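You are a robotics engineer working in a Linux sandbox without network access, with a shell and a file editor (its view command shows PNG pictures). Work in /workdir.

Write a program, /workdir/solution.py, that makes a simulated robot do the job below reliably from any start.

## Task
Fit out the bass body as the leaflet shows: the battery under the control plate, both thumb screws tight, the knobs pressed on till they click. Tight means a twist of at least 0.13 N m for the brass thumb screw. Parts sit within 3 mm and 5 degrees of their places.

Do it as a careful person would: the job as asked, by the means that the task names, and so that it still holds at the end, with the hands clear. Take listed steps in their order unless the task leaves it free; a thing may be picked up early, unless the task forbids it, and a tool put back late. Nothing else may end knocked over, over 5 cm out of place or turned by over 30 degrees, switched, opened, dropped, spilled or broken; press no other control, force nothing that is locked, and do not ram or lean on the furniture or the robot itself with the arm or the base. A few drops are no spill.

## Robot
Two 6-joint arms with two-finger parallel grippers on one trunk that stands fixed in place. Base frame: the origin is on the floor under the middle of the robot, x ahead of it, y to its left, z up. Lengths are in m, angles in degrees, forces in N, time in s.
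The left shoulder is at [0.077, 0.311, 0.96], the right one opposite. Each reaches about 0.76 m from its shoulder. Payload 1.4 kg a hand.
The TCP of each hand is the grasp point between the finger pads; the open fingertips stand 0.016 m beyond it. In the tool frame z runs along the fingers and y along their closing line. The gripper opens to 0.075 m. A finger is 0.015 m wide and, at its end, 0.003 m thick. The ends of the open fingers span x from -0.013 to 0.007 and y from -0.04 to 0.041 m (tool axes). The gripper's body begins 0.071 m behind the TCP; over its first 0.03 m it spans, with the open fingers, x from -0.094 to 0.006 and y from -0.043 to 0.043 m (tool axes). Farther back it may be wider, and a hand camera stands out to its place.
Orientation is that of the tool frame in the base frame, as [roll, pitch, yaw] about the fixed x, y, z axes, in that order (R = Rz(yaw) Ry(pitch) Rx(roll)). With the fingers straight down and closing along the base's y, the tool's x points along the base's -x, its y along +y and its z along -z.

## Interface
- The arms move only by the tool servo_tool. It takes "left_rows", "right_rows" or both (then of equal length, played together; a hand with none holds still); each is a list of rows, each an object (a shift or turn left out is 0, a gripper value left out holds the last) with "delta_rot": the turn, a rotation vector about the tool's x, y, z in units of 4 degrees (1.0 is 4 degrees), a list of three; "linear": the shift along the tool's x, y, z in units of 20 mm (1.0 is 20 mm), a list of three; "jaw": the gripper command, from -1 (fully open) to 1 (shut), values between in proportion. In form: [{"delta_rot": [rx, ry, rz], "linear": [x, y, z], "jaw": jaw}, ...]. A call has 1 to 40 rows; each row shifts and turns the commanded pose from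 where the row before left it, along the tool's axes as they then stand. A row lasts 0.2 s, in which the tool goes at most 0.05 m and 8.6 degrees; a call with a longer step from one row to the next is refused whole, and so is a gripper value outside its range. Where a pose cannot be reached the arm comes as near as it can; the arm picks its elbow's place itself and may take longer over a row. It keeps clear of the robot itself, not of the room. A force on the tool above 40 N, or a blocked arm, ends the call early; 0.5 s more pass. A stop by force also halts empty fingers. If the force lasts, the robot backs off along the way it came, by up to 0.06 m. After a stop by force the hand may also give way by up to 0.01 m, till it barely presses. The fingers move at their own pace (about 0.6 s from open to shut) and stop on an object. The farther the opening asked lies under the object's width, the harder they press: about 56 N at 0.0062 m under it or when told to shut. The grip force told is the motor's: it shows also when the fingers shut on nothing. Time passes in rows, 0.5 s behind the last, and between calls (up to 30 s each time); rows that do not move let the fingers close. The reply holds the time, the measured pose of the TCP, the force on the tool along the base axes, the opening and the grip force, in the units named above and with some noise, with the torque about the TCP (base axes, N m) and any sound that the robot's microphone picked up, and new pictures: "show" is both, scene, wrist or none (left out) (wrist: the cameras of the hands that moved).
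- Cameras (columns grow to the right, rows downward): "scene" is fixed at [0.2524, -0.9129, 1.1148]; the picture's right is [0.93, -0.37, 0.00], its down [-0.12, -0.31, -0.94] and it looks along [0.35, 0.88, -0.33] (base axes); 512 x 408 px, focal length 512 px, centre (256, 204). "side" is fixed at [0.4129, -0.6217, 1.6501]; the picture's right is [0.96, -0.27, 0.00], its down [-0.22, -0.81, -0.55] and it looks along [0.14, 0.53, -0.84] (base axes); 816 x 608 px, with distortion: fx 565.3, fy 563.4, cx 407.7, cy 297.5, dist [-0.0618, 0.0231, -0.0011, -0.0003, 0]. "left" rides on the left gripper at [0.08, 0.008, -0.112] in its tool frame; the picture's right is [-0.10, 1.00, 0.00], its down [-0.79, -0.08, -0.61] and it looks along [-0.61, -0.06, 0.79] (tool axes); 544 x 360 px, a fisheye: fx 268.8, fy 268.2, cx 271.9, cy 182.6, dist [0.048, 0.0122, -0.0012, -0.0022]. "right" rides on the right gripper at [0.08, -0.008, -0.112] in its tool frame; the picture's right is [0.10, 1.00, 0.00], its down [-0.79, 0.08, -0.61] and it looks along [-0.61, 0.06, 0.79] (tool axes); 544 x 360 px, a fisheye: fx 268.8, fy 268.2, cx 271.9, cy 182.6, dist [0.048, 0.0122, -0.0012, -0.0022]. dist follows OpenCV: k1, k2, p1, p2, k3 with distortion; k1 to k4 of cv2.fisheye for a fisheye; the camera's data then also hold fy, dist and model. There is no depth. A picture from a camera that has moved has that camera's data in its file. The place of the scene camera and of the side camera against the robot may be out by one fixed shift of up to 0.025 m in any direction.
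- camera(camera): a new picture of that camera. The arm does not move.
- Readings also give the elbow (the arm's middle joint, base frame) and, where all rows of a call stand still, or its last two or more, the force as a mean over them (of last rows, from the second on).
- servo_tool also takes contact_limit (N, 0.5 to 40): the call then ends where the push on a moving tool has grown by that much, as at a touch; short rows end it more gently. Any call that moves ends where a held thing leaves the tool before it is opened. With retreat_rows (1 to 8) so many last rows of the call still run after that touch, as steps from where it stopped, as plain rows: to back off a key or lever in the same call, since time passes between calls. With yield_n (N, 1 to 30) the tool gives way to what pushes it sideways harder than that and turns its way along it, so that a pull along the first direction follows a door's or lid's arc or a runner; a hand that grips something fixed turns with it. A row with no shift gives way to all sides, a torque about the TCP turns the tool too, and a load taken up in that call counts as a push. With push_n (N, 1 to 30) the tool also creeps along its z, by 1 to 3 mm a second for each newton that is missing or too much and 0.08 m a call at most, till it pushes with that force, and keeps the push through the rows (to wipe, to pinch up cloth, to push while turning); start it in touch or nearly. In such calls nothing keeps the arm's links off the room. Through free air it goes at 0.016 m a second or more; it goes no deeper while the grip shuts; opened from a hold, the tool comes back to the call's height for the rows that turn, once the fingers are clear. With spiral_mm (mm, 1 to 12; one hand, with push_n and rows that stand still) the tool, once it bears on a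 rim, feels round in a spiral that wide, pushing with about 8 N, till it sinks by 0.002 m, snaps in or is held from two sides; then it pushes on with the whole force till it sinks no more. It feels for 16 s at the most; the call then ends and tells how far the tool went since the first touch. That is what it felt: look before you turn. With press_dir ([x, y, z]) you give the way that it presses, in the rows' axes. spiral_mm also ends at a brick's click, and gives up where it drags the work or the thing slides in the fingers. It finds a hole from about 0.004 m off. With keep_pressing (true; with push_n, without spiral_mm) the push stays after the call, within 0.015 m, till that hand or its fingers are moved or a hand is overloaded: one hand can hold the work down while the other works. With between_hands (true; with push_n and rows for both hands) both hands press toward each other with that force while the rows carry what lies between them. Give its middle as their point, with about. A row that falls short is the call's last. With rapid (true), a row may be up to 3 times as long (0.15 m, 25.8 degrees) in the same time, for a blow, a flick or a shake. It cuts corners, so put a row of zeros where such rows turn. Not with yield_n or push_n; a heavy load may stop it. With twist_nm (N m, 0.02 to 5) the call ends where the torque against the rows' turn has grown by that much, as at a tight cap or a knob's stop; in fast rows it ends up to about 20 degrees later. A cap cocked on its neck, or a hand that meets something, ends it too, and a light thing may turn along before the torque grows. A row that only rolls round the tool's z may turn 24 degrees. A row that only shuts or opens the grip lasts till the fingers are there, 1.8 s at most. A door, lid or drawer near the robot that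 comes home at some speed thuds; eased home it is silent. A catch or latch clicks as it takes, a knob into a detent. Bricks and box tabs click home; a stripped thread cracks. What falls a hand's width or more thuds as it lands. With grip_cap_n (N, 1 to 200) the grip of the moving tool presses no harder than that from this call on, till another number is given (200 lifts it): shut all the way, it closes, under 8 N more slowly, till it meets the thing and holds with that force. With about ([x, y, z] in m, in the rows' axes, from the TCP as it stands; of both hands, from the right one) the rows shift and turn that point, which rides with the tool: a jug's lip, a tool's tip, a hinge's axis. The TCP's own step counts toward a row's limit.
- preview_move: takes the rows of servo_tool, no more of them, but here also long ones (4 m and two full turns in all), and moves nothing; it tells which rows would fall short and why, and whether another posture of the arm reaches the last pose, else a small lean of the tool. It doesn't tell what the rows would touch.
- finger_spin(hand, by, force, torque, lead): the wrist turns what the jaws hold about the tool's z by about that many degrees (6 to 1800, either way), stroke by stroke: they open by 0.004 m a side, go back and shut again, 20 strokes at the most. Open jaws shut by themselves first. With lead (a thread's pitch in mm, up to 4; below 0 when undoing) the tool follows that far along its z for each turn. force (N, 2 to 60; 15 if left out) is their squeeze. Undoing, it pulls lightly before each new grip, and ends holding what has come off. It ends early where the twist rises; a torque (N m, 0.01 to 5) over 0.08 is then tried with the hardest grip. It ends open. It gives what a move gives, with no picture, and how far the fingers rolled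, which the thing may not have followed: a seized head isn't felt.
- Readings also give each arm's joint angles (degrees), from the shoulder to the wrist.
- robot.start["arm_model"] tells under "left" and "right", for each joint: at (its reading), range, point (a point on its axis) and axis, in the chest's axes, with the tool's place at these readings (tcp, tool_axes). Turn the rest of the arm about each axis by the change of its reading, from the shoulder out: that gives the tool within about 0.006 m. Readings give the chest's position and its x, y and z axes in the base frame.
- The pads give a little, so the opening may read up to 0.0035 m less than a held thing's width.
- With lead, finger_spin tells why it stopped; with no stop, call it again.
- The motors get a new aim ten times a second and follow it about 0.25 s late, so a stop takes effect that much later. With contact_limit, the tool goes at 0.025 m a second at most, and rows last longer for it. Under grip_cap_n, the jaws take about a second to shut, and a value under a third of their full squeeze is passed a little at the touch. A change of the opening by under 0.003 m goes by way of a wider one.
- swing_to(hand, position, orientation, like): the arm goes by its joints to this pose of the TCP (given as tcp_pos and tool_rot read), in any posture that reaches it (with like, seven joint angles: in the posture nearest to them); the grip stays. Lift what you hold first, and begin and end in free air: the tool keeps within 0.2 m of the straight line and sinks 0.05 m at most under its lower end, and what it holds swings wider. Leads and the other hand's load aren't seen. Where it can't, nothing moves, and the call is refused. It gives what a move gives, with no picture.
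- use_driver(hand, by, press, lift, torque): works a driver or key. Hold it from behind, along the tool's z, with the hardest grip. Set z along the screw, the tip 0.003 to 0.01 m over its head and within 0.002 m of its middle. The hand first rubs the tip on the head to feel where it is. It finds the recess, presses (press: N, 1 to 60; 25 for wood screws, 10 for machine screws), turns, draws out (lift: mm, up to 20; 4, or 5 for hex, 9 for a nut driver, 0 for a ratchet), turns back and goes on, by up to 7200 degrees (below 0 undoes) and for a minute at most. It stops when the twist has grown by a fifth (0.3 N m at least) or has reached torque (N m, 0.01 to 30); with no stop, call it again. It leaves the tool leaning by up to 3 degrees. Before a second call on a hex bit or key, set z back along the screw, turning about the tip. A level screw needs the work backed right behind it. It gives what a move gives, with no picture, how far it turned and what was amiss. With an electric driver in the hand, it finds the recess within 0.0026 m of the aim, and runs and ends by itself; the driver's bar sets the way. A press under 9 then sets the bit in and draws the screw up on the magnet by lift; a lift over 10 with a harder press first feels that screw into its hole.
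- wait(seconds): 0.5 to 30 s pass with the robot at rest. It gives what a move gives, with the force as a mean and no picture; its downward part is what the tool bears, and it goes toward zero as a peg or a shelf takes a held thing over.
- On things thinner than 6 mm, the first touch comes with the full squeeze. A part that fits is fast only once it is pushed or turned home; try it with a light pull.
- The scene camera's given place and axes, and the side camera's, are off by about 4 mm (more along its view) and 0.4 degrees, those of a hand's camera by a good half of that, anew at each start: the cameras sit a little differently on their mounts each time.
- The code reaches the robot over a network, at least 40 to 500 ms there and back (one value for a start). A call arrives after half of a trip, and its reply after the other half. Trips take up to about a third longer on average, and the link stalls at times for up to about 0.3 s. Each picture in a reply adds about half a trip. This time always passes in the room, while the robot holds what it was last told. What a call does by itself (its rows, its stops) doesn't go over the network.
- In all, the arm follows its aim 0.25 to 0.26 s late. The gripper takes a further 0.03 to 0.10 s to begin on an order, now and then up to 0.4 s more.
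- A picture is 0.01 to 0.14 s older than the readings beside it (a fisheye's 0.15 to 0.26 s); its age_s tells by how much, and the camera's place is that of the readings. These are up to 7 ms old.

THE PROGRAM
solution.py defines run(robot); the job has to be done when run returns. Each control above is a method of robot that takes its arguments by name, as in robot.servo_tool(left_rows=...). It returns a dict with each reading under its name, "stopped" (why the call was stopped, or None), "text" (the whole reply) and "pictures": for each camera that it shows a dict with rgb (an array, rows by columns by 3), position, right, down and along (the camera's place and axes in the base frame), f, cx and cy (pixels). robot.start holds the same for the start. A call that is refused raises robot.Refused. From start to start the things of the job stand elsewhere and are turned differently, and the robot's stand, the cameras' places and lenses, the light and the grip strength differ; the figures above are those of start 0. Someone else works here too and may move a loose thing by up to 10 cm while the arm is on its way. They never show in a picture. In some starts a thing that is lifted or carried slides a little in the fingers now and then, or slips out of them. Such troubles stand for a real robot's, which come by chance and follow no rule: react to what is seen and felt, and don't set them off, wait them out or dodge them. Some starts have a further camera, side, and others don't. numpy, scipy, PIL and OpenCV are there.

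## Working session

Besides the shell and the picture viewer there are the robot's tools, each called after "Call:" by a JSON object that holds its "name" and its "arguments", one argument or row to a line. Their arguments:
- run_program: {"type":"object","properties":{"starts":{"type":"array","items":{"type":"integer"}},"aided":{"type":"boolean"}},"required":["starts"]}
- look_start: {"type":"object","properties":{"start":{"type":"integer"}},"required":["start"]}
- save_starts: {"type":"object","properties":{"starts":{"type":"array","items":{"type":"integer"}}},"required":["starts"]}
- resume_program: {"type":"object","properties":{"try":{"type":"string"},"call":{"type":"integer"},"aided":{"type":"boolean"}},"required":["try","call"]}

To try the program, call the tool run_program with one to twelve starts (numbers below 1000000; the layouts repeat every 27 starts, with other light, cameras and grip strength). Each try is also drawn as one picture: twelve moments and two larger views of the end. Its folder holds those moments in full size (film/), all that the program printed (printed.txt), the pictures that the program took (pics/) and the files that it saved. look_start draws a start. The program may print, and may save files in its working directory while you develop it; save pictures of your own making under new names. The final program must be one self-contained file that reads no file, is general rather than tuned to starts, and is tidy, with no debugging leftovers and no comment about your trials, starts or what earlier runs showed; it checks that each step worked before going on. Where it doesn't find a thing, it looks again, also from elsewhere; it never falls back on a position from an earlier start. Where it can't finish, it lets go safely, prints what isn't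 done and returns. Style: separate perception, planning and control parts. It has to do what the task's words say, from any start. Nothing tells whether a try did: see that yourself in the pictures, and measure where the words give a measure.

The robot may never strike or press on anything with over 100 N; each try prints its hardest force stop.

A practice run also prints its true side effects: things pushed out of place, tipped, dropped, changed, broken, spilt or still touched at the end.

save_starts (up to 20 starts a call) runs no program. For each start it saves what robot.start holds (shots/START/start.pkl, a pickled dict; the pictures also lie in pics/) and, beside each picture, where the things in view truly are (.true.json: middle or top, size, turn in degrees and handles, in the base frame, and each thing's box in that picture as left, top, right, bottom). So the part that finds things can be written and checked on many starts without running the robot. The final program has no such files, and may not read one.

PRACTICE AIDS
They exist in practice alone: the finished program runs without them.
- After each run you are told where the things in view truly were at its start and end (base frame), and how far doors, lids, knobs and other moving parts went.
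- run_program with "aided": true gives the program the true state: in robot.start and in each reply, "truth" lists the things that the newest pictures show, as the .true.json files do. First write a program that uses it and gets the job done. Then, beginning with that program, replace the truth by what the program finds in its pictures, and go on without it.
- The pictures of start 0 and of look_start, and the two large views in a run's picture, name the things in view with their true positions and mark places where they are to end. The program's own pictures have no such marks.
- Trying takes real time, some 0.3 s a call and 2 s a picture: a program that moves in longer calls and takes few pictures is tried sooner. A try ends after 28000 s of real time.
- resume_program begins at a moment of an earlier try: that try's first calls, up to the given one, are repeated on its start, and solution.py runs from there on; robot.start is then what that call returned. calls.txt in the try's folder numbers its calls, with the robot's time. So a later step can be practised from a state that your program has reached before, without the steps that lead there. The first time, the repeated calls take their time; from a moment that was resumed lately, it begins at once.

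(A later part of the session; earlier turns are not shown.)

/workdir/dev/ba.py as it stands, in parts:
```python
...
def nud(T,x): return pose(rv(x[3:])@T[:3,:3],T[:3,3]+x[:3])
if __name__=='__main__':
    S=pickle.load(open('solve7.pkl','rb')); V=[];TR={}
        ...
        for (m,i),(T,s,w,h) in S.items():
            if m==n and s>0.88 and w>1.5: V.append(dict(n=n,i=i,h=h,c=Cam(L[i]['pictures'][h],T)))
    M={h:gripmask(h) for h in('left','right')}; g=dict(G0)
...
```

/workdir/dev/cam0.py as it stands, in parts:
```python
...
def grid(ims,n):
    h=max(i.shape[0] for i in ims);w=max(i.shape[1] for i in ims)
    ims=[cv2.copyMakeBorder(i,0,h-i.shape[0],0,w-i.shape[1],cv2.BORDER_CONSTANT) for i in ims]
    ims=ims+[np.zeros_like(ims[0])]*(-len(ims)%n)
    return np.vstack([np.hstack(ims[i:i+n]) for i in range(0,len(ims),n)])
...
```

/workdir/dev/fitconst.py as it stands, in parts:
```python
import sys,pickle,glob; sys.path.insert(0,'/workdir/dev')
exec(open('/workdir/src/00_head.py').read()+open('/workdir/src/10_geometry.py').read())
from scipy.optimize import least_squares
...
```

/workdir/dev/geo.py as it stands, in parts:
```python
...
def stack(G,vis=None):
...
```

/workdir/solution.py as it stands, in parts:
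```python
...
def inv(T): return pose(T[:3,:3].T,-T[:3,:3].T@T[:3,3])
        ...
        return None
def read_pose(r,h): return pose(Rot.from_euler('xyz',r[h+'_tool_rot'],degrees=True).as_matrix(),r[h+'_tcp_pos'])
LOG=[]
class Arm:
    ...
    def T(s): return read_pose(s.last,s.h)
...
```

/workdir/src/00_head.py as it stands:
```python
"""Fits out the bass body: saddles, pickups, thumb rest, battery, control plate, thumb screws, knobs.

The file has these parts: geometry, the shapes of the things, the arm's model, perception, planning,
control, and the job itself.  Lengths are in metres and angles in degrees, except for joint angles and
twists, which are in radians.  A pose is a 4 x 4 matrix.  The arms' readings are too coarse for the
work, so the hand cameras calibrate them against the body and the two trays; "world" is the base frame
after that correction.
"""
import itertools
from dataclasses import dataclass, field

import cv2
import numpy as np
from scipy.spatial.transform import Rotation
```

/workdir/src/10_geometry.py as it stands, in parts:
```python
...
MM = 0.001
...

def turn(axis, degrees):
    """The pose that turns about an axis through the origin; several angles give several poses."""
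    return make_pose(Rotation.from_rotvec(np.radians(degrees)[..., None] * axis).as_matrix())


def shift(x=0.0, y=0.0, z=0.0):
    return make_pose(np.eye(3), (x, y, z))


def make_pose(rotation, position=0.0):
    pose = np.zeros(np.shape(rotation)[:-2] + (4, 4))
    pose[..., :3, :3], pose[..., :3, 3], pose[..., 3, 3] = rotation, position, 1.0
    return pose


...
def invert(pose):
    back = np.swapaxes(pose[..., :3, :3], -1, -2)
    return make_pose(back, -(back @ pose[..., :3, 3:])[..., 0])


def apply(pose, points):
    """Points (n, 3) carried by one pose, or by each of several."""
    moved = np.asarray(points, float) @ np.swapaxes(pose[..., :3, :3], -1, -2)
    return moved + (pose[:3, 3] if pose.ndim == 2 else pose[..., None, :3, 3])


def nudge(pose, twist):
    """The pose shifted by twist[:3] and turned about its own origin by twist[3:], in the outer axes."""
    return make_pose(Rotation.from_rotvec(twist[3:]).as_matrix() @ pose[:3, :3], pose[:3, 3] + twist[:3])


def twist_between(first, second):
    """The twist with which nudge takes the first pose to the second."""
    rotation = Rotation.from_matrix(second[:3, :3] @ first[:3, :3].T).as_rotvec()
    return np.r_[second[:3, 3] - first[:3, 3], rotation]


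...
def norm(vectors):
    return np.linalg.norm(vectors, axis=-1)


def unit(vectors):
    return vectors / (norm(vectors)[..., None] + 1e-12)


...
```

View /workdir/v/a.png

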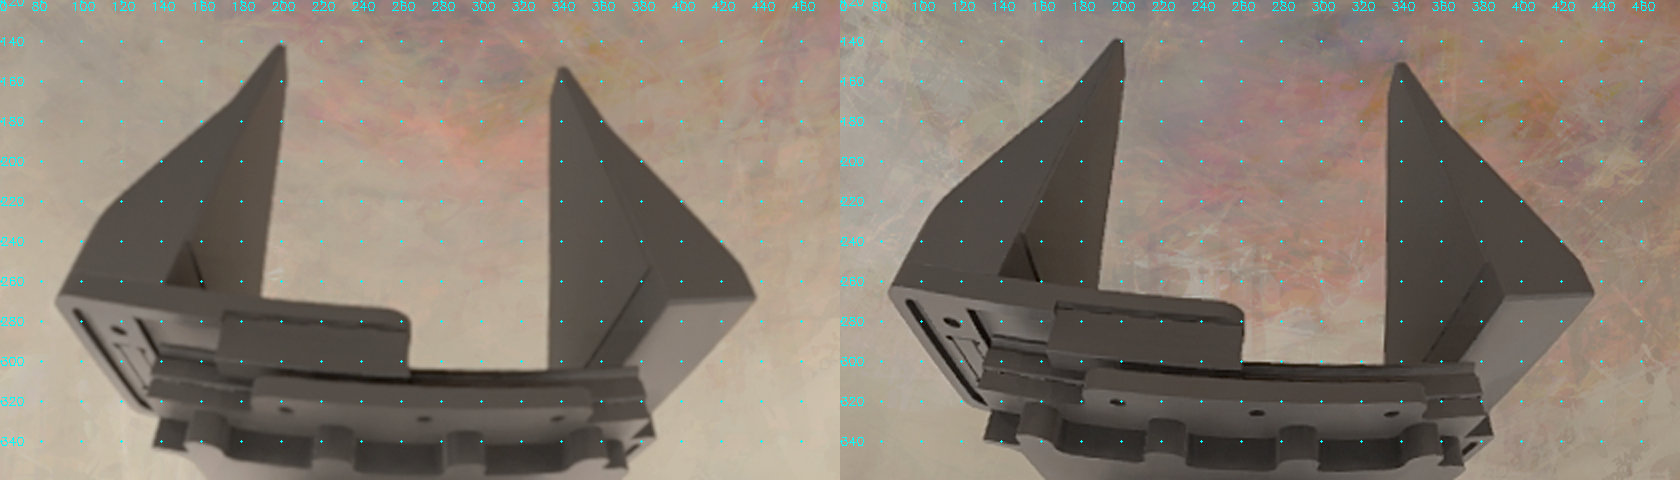

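```bash
cd /workdir && df -h . | tail -1 && du -sh runs && cat > src/20_arm_model.py <<'E'


# ======================================================================================================
# The arm's model
# ======================================================================================================

HANDS = ("left", "right")
FULL_GAP = 0.075
FINGERS_DOWN = make_pose(np.diag([-1.0, 1.0, -1.0]))


class ArmModel:
    """One arm's kinematics, with the errors that lie between its readings and the true place of its hand."""

    AXES = np.array([Z, Y, Y, Y, X, Z])
    LINKS = np.array([(20.03, 0, 0), (0, 0, 263.98), (0, 0, 252.2), (0, 0, 74.07), (0, 0, 0), (44, 0, 166.24)]) * MM
    LIMITS = np.array([(-148, 148), (-88, 118), (6, 161), (-74, 101.7), (-88, 88), (-118, 118)])
    MASSES = np.array([0.0, 1.4, 1.0, 0.45, 0.4, 0.7])
    MASS_CENTRES = np.array([(0, 0, 0), (0, 0, 132), (0, 0, 126), (0, 0, 37), (0, 0, 35), (9, 0, 76)]) * MM

    # The errors, six to a row: the twists of the arm's foot and of the hand on the wrist; then for each
    # joint its offset, its give per N m, its play under gravity, and slack that changes as it moves.
    FOOT, HAND, OFFSET, GIVE, PLAY, SLACK = range(6)
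    ERROR_MEAN = np.array([(0, 0, 0, 0, -0.014, 0), (0, 0, 0, 0, 0, 0), (0, 0.9, 0, 1.5, 0, 0),
                           (0, 0, 0, 0.3, 0.4, 0), (0, 0, 0, 0.12, 0.06, 0), (0, 0, 0, 0, 0, 0)])
    ERROR_SPREAD = np.array([(0.008, 0.005, 0.005, 0.009, 0.012, 0), (0.002, 0.002, 0.002, 0.005, 0.005, 0.005),
                             (0.6, 0.8, 0.8, 2.5, 2, 2), (0, 0.08, 0.1, 0.2, 0.2, 0.2),
                             (0, 0, 0, 0.08, 0.08, 0.08), (0.12, 0.04, 0.04, 0.06, 0.06, 0.08)])

    def __init__(self, hand):
        self.foot = shift(0.06, 0.3 if hand == "left" else -0.3, 0.96)
        self.errors = self.ERROR_MEAN.copy()

    def frames(self, joints):
        """From the foot: the pose of each link at its joint, and last that of the tool."""
        pose, frames = np.eye(4), []
        for number, (axis, link) in enumerate(zip(self.AXES, self.LINKS)):
            frames.append(pose @ turn(axis, joints[..., number]))
            pose = frames[-1] @ shift(*link)
        return np.stack(frames + [pose], -3)

    def solve(self, tool):
        """The joint angles for a tool pose from the foot; the elbow's is below 0 where it is out of reach."""
        x, y, z, position = np.moveaxis(tool[..., :3, :], -1, 0)
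        wrist = position - self.LINKS[5, 0] * x - self.LINKS[5, 2] * z
        outward = unit(wrist * (1, 1, 0))
        across = np.cross(Z, outward)
        pitch = np.pi - np.arctan2(dot(z, outward), -z[..., 2])
        upper, fore, hand = self.LINKS[1:4, 2]
        out = dot(wrist, outward) - self.LINKS[0, 0] - hand * np.sin(pitch)
        up = wrist[..., 2] - hand * np.cos(pitch)
        cosine = (out ** 2 + up ** 2 - upper ** 2 - fore ** 2) / (2 * upper * fore)
        elbow = np.arccos(np.clip(cosine, -1, 1))
        shoulder = np.arctan2(out, up) - np.arctan2(fore * np.sin(elbow), upper + fore * np.cos(elbow))
        return np.degrees(np.stack([
            np.arctan2(wrist[..., 1], wrist[..., 0]), shoulder, elbow - np.maximum(cosine - 1, 0),
            pitch - shoulder - elbow, -np.arcsin(np.clip(dot(z, across), -1, 1)),
            np.arctan2(dot(x, across), dot(y, across))], -1))

    def margin(self, joints):
        """How many degrees the joint nearest to its end has left."""
        return np.minimum(joints - self.LIMITS[:, 0], self.LIMITS[:, 1] - joints).min(-1)

    def gravity_torques(self, joints):
        links = self.frames(joints)[..., :6, :3, :]
        axes, origins = (links[..., :3] @ self.AXES[..., None])[..., 0], links[..., 3]
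        centres = origins + (links[..., :3] @ self.MASS_CENTRES[..., None])[..., 0]
        beyond = np.triu(np.ones((6, 6))) * self.MASSES
        return dot(axes, np.cross(beyond @ centres - beyond.sum(1)[:, None] * origins, -9.8 * Z))

    def joint_errors(self, joints, errors):
        offset, give, play, slack = np.moveaxis(errors[..., self.OFFSET:, :], -2, 0)
        load = self.gravity_torques(joints)
        return offset + give * load + play * np.tanh(load / 0.05) + slack

    def read_pose(self, joints):
        """The tool's pose as the robot reckons it."""
        return self.foot @ self.frames(joints)[..., 6, :, :]

    def read_joints(self, read_pose):
        return self.solve(invert(self.foot) @ read_pose)

    def true_pose(self, joints, errors=None):
        """The tool's pose in the world."""
        errors = self.errors if errors is None else errors
        tool = self.frames(joints + self.joint_errors(joints, errors))[..., 6, :, :]
        return nudge(self.foot, errors[..., self.FOOT, :]) @ tool @ nudge(np.eye(4), errors[..., self.HAND, :])

    def joints_for(self, true_pose):
        """The joint readings at which the tool has this pose in the world."""
        foot, hand = nudge(self.foot, self.errors[self.FOOT]), nudge(np.eye(4), self.errors[self.HAND])
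        actual = self.solve(invert(foot) @ true_pose @ invert(hand))
        return actual - self.joint_errors(actual - self.errors[self.OFFSET], self.errors)
E
python - <<'E'
import re
s=open('/workdir/src/10_geometry.py').read()
s=s.replace('''    return make_pose(Rotation.from_rotvec(np.radians(degrees)[..., None] * axis).as_matrix())
''','''    return make_pose(rotation_of(np.radians(degrees)[..., None] * axis))
''')
s=s.replace('''def turn(axis''','''def rotation_of(vectors):
    """The matrices of rotation vectors."""
    return Rotation.from_rotvec(np.reshape(vectors, (-1, 3))).as_matrix().reshape(np.shape(vectors) + (3,))


def turn(axis''')
s=s.replace('''    return make_pose(Rotation.from_rotvec(twist[3:]).as_matrix() @ pose[:3, :3], pose[:3, 3] + twist[:3])''','''    return make_pose(rotation_of(twist[..., 3:]) @ pose[:3, :3], pose[:3, 3] + twist[..., :3])''')
s=s.replace('''def unit(''','''def dot(first, second):
    return np.sum(first * second, -1)


def unit(''')
open('/workdir/src/10_geometry.py','w').write(s)
s=open('/workdir/src/00_head.py').read()
s=s.replace('''in degrees, except for joint angles and
twists, which are in radians.''','''in degrees, except in twists, which
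turn in radians.''')
open('/workdir/src/00_head.py','w').write(s)
E
cat > src/30_vision.py <<'E'


# ======================================================================================================
# Perception: pictures and edges
# ======================================================================================================

class View:
    """A hand camera's picture, with the camera's pose."""

    def __init__(self, picture, pose):
        self.rgb = np.asarray(picture["rgb"], np.float32)
        self.focal, self.centre = np.array([picture["f"], picture["fy"]]), np.array([picture["cx"], picture["cy"]])
        self.lens = np.r_[np.asarray(picture["dist"])[::-1], 1.0]
        self.pose = pose
        self.clear = np.pad(np.ones(np.subtract(self.rgb.shape[:2], 4), np.uint8), 2)

    @property
    def eye(self):
        return self.pose[:3, 3]

    def project(self, points):
        local = (points - self.eye) @ self.pose[:3, :3]
        angle = np.minimum(np.arctan2(norm(local[..., :2]), local[..., 2]), 1.5)
        return unit(local[..., :2]) * (angle * np.polyval(self.lens, angle ** 2))[..., None] * self.focal + self.centre

    def rays(self, pixels):
        flat, angles = (pixels - self.centre) / self.focal, np.linspace(0, 1.5, 300)
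        angle = np.interp(norm(flat), angles * np.polyval(self.lens, angles ** 2), angles)[..., None]
        return np.concatenate([unit(flat) * np.sin(angle), np.cos(angle)], -1) @ self.pose[:3, :3].T

    def on_level(self, pixels, height):
        """Where the rays of these pixels come down to a height."""
        rays = self.rays(pixels)
        return self.eye + rays * (height - self.eye[2]) / np.minimum(rays[..., 2:], -0.01)

    def paint(self, loops, grow=0):
        """A mask of what lies inside these closed lines, grown by some pixels."""
        mask = np.zeros_like(self.clear)
        for loop in loops:
            cv2.fillPoly(mask, [np.int32(self.project(subdivide(loop, 4)) * 8)], 1, shift=3)
        return cv2.dilate(mask, disc(grow))

    def edges(self, contour, reach, clear):
        """Looks across a contour.  For each of its points that is in the clear: the strength of the edge at
        every half pixel within reach, and how many pixels it goes across for a metre along each axis."""
        points, tangents = contour[:, :3], contour[:, 3:6]
        pixels = self.project(points)
        along = unit(self.project(points + 1e-4 * tangents) - pixels)
        across = along[:, ::-1] * (-1, 1)
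        line = pixels[:, None] + across[:, None] * np.arange(-reach - 0.75, reach + 1, 0.5)[:, None]
        colour = np.mean([sample(self.rgb, line + side * along[:, None], cv2.INTER_CUBIC) for side in (-1, 0, 1)], 0)
        slope = colour[:, 3:] - colour[:, :-3]
        strength = np.where(contour[:, 6:] > 0, slope[..., 0] - slope[..., 2], norm(slope) * 0.7)
        strength /= cv2.blur(colour.max(-1), (25, 1)) + 25
        in_clear = sample(clear, line, cv2.INTER_NEAREST)
        strength *= in_clear[:, 3:] & in_clear[:, :-3]
        seen = in_clear[:, line.shape[1] // 2] > 0
        rates = dot(self.project(points[:, None] + 1e-5 * np.eye(3)) - pixels[:, None], across[:, None]) / 1e-5
        return seen, np.maximum(strength[seen], 0), rates[seen]


def sample(image, pixels, interpolation=cv2.INTER_LINEAR):
    return cv2.remap(image, np.float32(pixels), None, interpolation)


def disc(radius):
    return cv2.getStructuringElement(cv2.MORPH_ELLIPSE, (2 * radius + 1, 2 * radius + 1))


def subdivide(loop, parts):
    steps = (np.roll(loop, -1, 0) - loop)[:, None] * np.arange(parts)[:, None] / parts
    return (loop[:, None] + steps).reshape(-1, 3)


def silhouette(corners, eye):
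    """The closed line that bounds a convex piece for this eye, counterclockwise."""
    ahead = unit(corners.mean(0) - eye)
    right = unit(np.cross(ahead, (0.31, 0.57, 0.1)))
    flat = (corners - eye) @ np.c_[right, np.cross(right, ahead)] / np.maximum((corners - eye) @ ahead, MM)[:, None]
    return corners[cv2.convexHull(np.float32(flat), returnPoints=False)[:, 0]]


def trace(loop, spacing, least=8):
    """A contour along a closed line.  Its rows hold a point, the tangent, and 1 if the outside is the warmer."""
    sides = np.roll(loop, -1, 0) - loop
    ends = np.cumsum(norm(sides))
    count = max(least, int(ends[-1] / spacing))
    stations = (np.arange(count) + 0.5) * ends[-1] / count
    side = np.searchsorted(ends, stations)
    tangents = unit(sides[side])
    return np.c_[loop[side] + sides[side] + tangents * (stations - ends[side])[:, None], tangents, np.zeros(count)]


def carry_contour(pose, contour):
    return np.c_[apply(pose, contour[:, :3]), contour[:, 3:6] @ pose[:3, :3].T, contour[:, 6]]


def twist_rates(points, rates, origin):
    """How many pixels edge points go across for each component of a twist about the origin."""
    return np.c_[rates, np.cross(points - origin, rates)]


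FAINT_EDGE, PLAIN_EDGE = 0.04, 0.12


def edge_peaks(strength):
    """For each half pixel of each profile: the exact offset of the peak there, and its weight (0 if none)."""
    left, middle, right = strength[:, :-2], strength[:, 1:-1], strength[:, 2:]
    is_peak = (middle > left) & (middle >= right) & (middle > FAINT_EDGE) & (left * right > 0)
    fraction = np.clip((left - right) / np.minimum(left - 2 * middle + right, -1e-9) / 2, -1, 1)
    return (np.arange(middle.shape[1]) - middle.shape[1] // 2 + fraction) / 2, is_peak * middle / (middle + PLAIN_EDGE)


def best_guess(strength, rates, guesses=600, points=6):
    """Tries steps that each put a few points on edges, and returns the one that suits all points best."""
    random = np.random.default_rng(0)
    offsets, weights = edge_peaks(strength)
    odds = (weights ** 2 * np.exp(-offsets ** 2 / (4 * norm(rates)[:, None] ** 2 + 4))).ravel() + 1e-12
    chosen = random.choice(odds.size, (guesses, points), p=odds / odds.sum())
    rows = rates[chosen // offsets.shape[1]]
    columns = rows.transpose(0, 2, 1)
    steps = (columns @ np.linalg.solve(rows @ columns + 0.3 * np.eye(points), offsets.ravel()[chosen, None]))[..., 0]
    steps[0] = 0
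    reward = np.pad(cv2.GaussianBlur(strength / (strength + PLAIN_EDGE), (5, 1), 0), ((0, 0), (1, 1)))
    cells = np.clip(np.int32(2 * steps @ rates.T + reward.shape[1] / 2), 0, reward.shape[1] - 1)
    return steps[np.argmax(reward[np.arange(len(rates)), cells].sum(1) - 0.15 * norm(steps) ** 2)]


def align(observe, unknowns):
    """Finds the unknowns, each of mean 0 and spread 1, that lay a model's contour on a picture's edges.

    observe(values, reach) gives the edge profiles and their rates for the unknowns.  Returned are the values,
    a square root of their covariance, and for each point in view whether it lies on an edge."""
    values = np.zeros(unknowns)
    _, rates = observe(values, 2)
    if len(rates) < 8:
        return values, np.eye(unknowns), np.zeros(len(rates), bool)
    values = best_guess(*observe(values, int(np.clip(3.5 * np.percentile(norm(rates), 80), 4, 30))))
    for reach, scale in ((5, 1.6), (3, 1.0), (3, 0.7), (3, 0.7)):
        strength, rates = observe(values, reach)
        offsets, weights = edge_peaks(strength)
        step, rows = np.zeros(unknowns), np.arange(len(rates))
        for _ in range(4):
            misses = offsets - (rates @ step)[:, None]
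            best = np.argmax(weights / (1 + (misses / (3 * scale)) ** 2), 1)
            trust = 2 * weights[rows, best] / (1 + (misses[rows, best] / scale) ** 2) ** 2
            information = rates.T @ (rates * trust[:, None]) + np.eye(unknowns)
            step = np.linalg.solve(information, rates.T @ (trust * offsets[rows, best]) - values)
        values = values + step
    on_edge = (weights[rows, best] > 0) & (np.abs(misses[rows, best]) < 0.8)
    return values, np.linalg.cholesky(np.linalg.inv(information)), on_edge
E
cat > build.py <<'E'
"""python build.py [dev suffix files...] -> solution.py ; always writes dev/sol.py"""
import glob,sys
s=''.join(open(f).read() for f in sorted(glob.glob('/workdir/src/*.py')))
open('/workdir/dev/sol.py','w').write(s)
if sys.argv[1:]!=['-']:
    open('/workdir/solution.py','w').write(s+''.join('\n\n'+open(f).read() for f in sys.argv[1:]))
E
python build.py - && cd dev && cat > fing.py <<'E'
from sol import *; from cam0 import wr,up,grid; import pickle,glob
np.set_printoptions(suppress=True,precision=2,linewidth=200)
def rpose(r,h): return make_pose(Rotation.from_euler('xyz',r[h+'_tool_rot'],degrees=True).as_matrix(),r[h+'_tcp_pos'])
def cpose(p): return make_pose(Rotation.from_matrix(np.c_[p['right'],p['down'],p['along']]).as_matrix(),p['position'])
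if __name__=='__main__':
  V=[]
  for f in sorted(glob.glob('../shots/*/start.pkl')):
    s=pickle.load(open(f,'rb'))
    for h in HANDS:
        p=s['pictures'][h]; v=View(p,invert(rpose(s,h))@cpose(p)); v.T0=v.pose; v.h=h; v.n=f.split('/')[2]; V.append(v)
  ZO=np.array([8,0,-6,-12,-20,-30,-40,-50,-60,-68.]); ZI=np.array([2,-6,-14,-22,-30,-40,-48.])
  g=np.r_[np.interp(-ZO,[-10,13,55,73],[2,6,23,23]),0*ZI,9.5]
  XB=np.interp(-ZI,[-9,6,22,30,49],[-2,-17,-25,-34,-50])
  def cont(g):
    C=[]
    for s in(1,-1):
        for line in (np.c_[9+0*ZO,37.5+g[:10],ZO],np.c_[XB,37.5+g[10:17],ZI],np.array([[9,38,g[17]],[9,39,g[17]]])):
            line=line*[1,s,1]*MM; d=np.diff(line,axis=0)
            for t in(.17,.5,.83): C.append(np.c_[line[:-1]+d*t,unit(d),0*d[:,0]])
    return np.vstack(C)
  SD=np.array([.002]*3+[.004]*3)
  for it in range(5):
    C=cont(g); dC=np.array([(cont(g+e)-C)[:,:3] for e in np.eye(len(g))]); H=np.eye(len(g))*.1;b=0
    for v in V:
        def obs(w,reach):
            v.pose=nudge(v.T0,w*SD); v.seen,s,v.r=v.edges(C,reach,v.clear); return s,-twist_rates(C[v.seen,:3],v.r,v.eye)*SD
        v.w,_,v.on=align(obs,6); s,A=obs(v.w,3); o,wt=edge_peaks(s); k=wt.argmax(1); i=np.arange(len(k)); o=o[i,k]; wt=8*wt[i,k]/(1+o**2)**2
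        B=dot(dC[:,v.seen],v.r).T; Hi=np.linalg.inv(A.T@(A*wt[:,None])+np.eye(6)); AB=A.T@(B*wt[:,None])
        H=H+B.T@(B*wt[:,None])-AB.T@Hi@AB; b=b+B.T@(wt*o)-AB.T@Hi@(A.T@(wt*o)-v.w)
    g=g+np.linalg.solve(H,b); print(g,np.mean([v.on.mean() for v in V]))
  for h in HANDS:
    W=np.array([twist_between(np.eye(4),v.T0@invert(v.pose)) for v in V if v.h==h])*1000; print(h,W.mean(0),W.std(0),np.abs(W).max(0))
  print(np.sort([v.on.mean() for v in V]))
  ims=[]
  for v in V[:2]:
    im=up(np.uint8(255*(v.rgb/255)**.6),3)
    for u in v.project(C[:,:3]): cv2.circle(im,tuple(np.int32((u*3+1)*16)),12,(0,255,0),-1,cv2.LINE_AA,4)
    ims.append(im[380:900,240:1400])
  wr('a',grid(ims,1))
E
time python fing.py
```

```text
/dev/vda        252G  1.9G   80G   3% /
335M	runsTraceback (most recent call last):
  File "/workdir/dev/fing.py", line 27, in <module>
    v.w,_,v.on=align(obs,6); s,A=obs(v.w,3); o,wt=edge_peaks(s); k=wt.argmax(1); i=np.arange(len(k)); o=o[i,k]; wt=8*wt[i,k]/(1+o**2)**2
               ~~~~~^^^^^^^
  File "/workdir/dev/sol.py", line 327, in align
    _, rates = observe(values, 2)
               ~~~~~~~^^^^^^^^^^^
  File "/workdir/dev/fing.py", line 26, in obs
    v.pose=nudge(v.T0,w*SD); v.seen,s,v.r=v.edges(C,reach,v.clear); return s,-twist_rates(C[v.seen,:3],v.r,v.eye)*SD
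                                          ~~~~~~~^^^^^^^^^^^^^^^^^
  File "/workdir/dev/sol.py", line 246, in edges
    strength /= cv2.blur(colour.max(-1), (25, 1)) + 25
ValueError: operands could not be broadcast together with shapes (96,9) (96,12) (96,9) 

real	0m0.702s
user	0m0.552s
sys	0m0.223s
```

View /workdir/v/a.png

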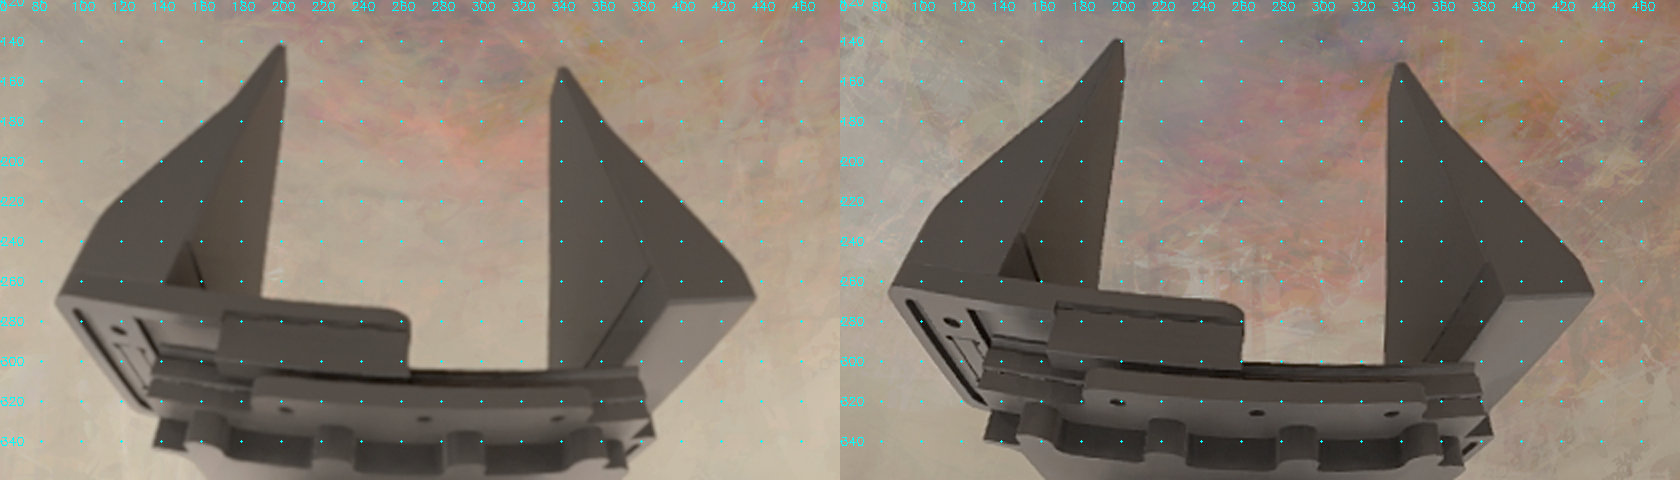

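```bash
cd /workdir && sed -i 's/strength \/= cv2.blur(colour.max(-1), (25, 1)) + 25/strength \/= colour.max((1, 2))[:, None] + 25/' src/30_vision.py && python build.py - && cd dev && time python fing.py
```

```text
[ 1.51  2.89  4.    4.9   7.17 11.53 15.56 19.93 21.55 21.15 -1.16 -0.85 -0.96 -1.15 -0.55 -0.21 -0.09  9.12] 0.733984375
[ 1.14  2.53  3.63  4.56  6.75 11.16 15.19 19.64 21.   20.59 -1.46 -1.13 -1.27 -1.5  -0.69 -0.3  -0.03  8.85] 0.8772135416666667
[ 1.04  2.44  3.54  4.47  6.68 11.1  15.13 19.61 20.81 20.45 -1.57 -1.22 -1.37 -1.61 -0.75 -0.35 -0.08  8.73] 0.8822916666666668
[ 1.04  2.44  3.54  4.47  6.71 11.14 15.17 19.65 20.74 20.43 -1.62 -1.26 -1.41 -1.66 -0.79 -0.38 -0.12  8.73] 0.8798177083333332
[ 1.07  2.47  3.57  4.5   6.78 11.21 15.24 19.72 20.73 20.44 -1.65 -1.28 -1.43 -1.69 -0.81 -0.4  -0.15  8.83] 0.880078125
left [ 0.8  -0.08 -0.14  0.62  0.32 -0.41] [2.21 1.28 2.13 1.51 1.3  1.17] [5.72 3.52 5.39 3.48 2.51 2.87]
right [ 1.3  -0.82 -1.2   2.02  0.76  0.05] [1.93 1.56 1.96 1.55 1.27 1.12] [5.53 4.64 6.66 5.05 4.11 2.08]
[0.82 0.83 0.83 0.83 0.84 0.85 0.85 0.85 0.85 0.85 0.86 0.86 0.86 0.86 0.86 0.86 0.86 0.86 0.86 0.86 0.86 0.86 0.86 0.86 0.88 0.88 0.88 0.88 0.88 0.88 0.88 0.88 0.88 0.88 0.88 0.88 0.88 0.88 0.88
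 0.88 0.89 0.89 0.89 0.89 0.89 0.89 0.89 0.89 0.89 0.89 0.89 0.89 0.89 0.89 0.89 0.9  0.9  0.9  0.9  0.9  0.9  0.9  0.9  0.9  0.9  0.9  0.9  0.9  0.9  0.9  0.91 0.91 0.92 0.92 0.92 0.92 0.92 0.92
 0.92 0.92]
real	0m3.580s
user	0m3.415s
sys	0m0.221s
```

View /workdir/v/a.png

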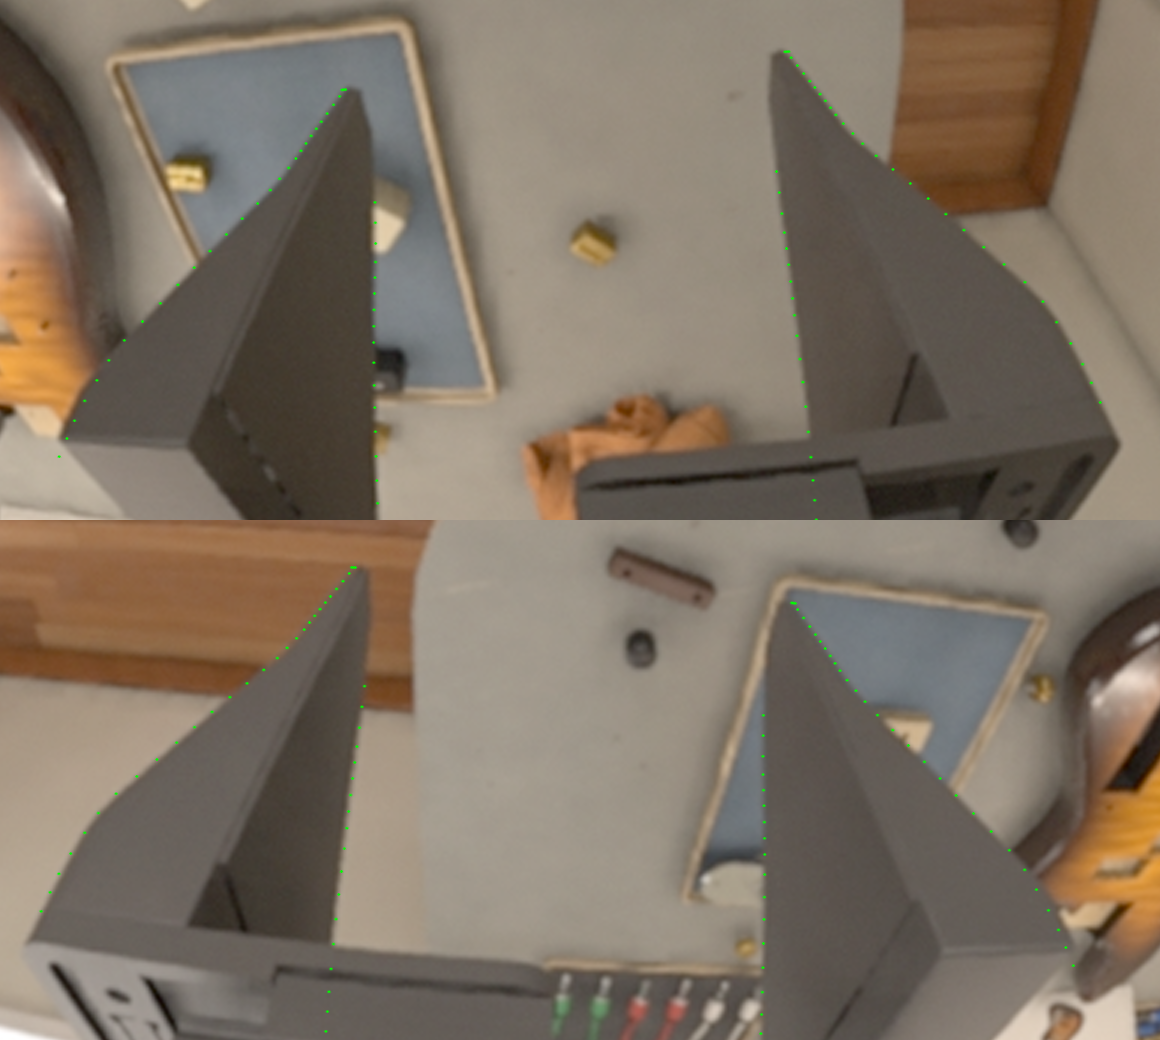

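```bash
cd /workdir/dev && python - <<'E'
s=open('fing.py').read()
a=s.index('  ZO=');b=s.index('  SD=')
s=s[:a]+'''  ZO=np.array([13,-10,-18,-48,-60.]); XB=np.array([-10,-22,-36,-50.])
  g=np.r_[2.5,6.5,9,21.5,23,6,-5,-20,-35,14.3,6.]
  def cont(g):
    C=[]
    for s in(1,-1):
        for line,n in ((np.c_[g[10]+0*ZO,37.5+g[:5],ZO],5),(np.c_[XB,37.5+0*XB,g[5:9]],5),(np.array([[g[10],38.2,g[9]],[g[10],39.2,g[9]]]),3)):
            line=line*[1,s,1]*MM; d=np.diff(line,axis=0)
            for t in (np.arange(n)+.5)/n: C.append(np.c_[line[:-1]+d*t,unit(d),0*d[:,0]])
    return np.vstack(C)
'''+s[b:].replace('range(5)','range(10)').replace('[.004]*3','[.003]*3')
open('fing.py','w').write(s)
E
python fing.py
```

```text
[  2.64   6.58   9.35  22.06  23.18   9.28  -5.55 -25.71 -36.7   14.55   7.25] 0.6411184210526315
[  2.66   6.61   9.55  22.22  23.02  10.52  -5.39 -27.13 -37.69  14.96   7.43] 0.7898026315789475
[  2.6    6.56   9.57  22.19  22.75  10.93  -5.19 -27.46 -39.28  15.14   7.76] 0.824013157894737
[  2.56   6.52   9.57  22.17  22.59  11.38  -4.81 -27.16 -42.05  15.23   7.75] 0.8355263157894737
[  2.55   6.52   9.59  22.18  22.53  11.91  -4.28 -26.51 -44.38  15.3    7.5 ] 0.8478618421052634
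[  2.55   6.52   9.6   22.19  22.5   12.1   -4.03 -26.15 -45.45  15.34   7.39] 0.8699013157894736
[  2.56   6.52   9.61  22.19  22.5   12.09  -4.03 -26.13 -45.65  15.36   7.4 ] 0.8713815789473685
[  2.56   6.53   9.62  22.2   22.5   12.07  -4.05 -26.16 -45.69  15.36   7.41] 0.8694078947368421
[  2.56   6.53   9.62  22.2   22.5   12.07  -4.05 -26.17 -45.69  15.37   7.41] 0.8689144736842106
[  2.56   6.53   9.62  22.2   22.5   12.07  -4.04 -26.16 -45.67  15.37   7.41] 0.8695723684210528
left [ 0.07 -0.37 -2.23  0.87 -0.62 -0.29] [2.26 1.31 2.17 1.08 0.78 0.85] [5.11 3.32 7.49 3.06 2.15 2.57]
right [ 0.54 -0.53 -3.23  0.95 -0.42 -0.15] [1.99 1.6  2.04 1.14 0.75 0.83] [4.87 4.55 8.91 3.37 1.9  1.5 ]
[0.8  0.82 0.83 0.83 0.84 0.84 0.84 0.84 0.84 0.84 0.84 0.84 0.86 0.86 0.86 0.86 0.86 0.86 0.86 0.86 0.86 0.86 0.86 0.86 0.87 0.87 0.87 0.87 0.87 0.87 0.87 0.87 0.87 0.87 0.87 0.87 0.87 0.87 0.87
 0.87 0.87 0.87 0.87 0.87 0.87 0.87 0.87 0.87 0.88 0.88 0.88 0.88 0.88 0.88 0.88 0.88 0.88 0.88 0.88 0.88 0.88 0.88 0.88 0.88 0.88 0.89 0.89 0.89 0.89 0.89 0.89 0.89 0.89 0.89 0.89 0.89 0.89 0.91
 0.91 0.91]
```

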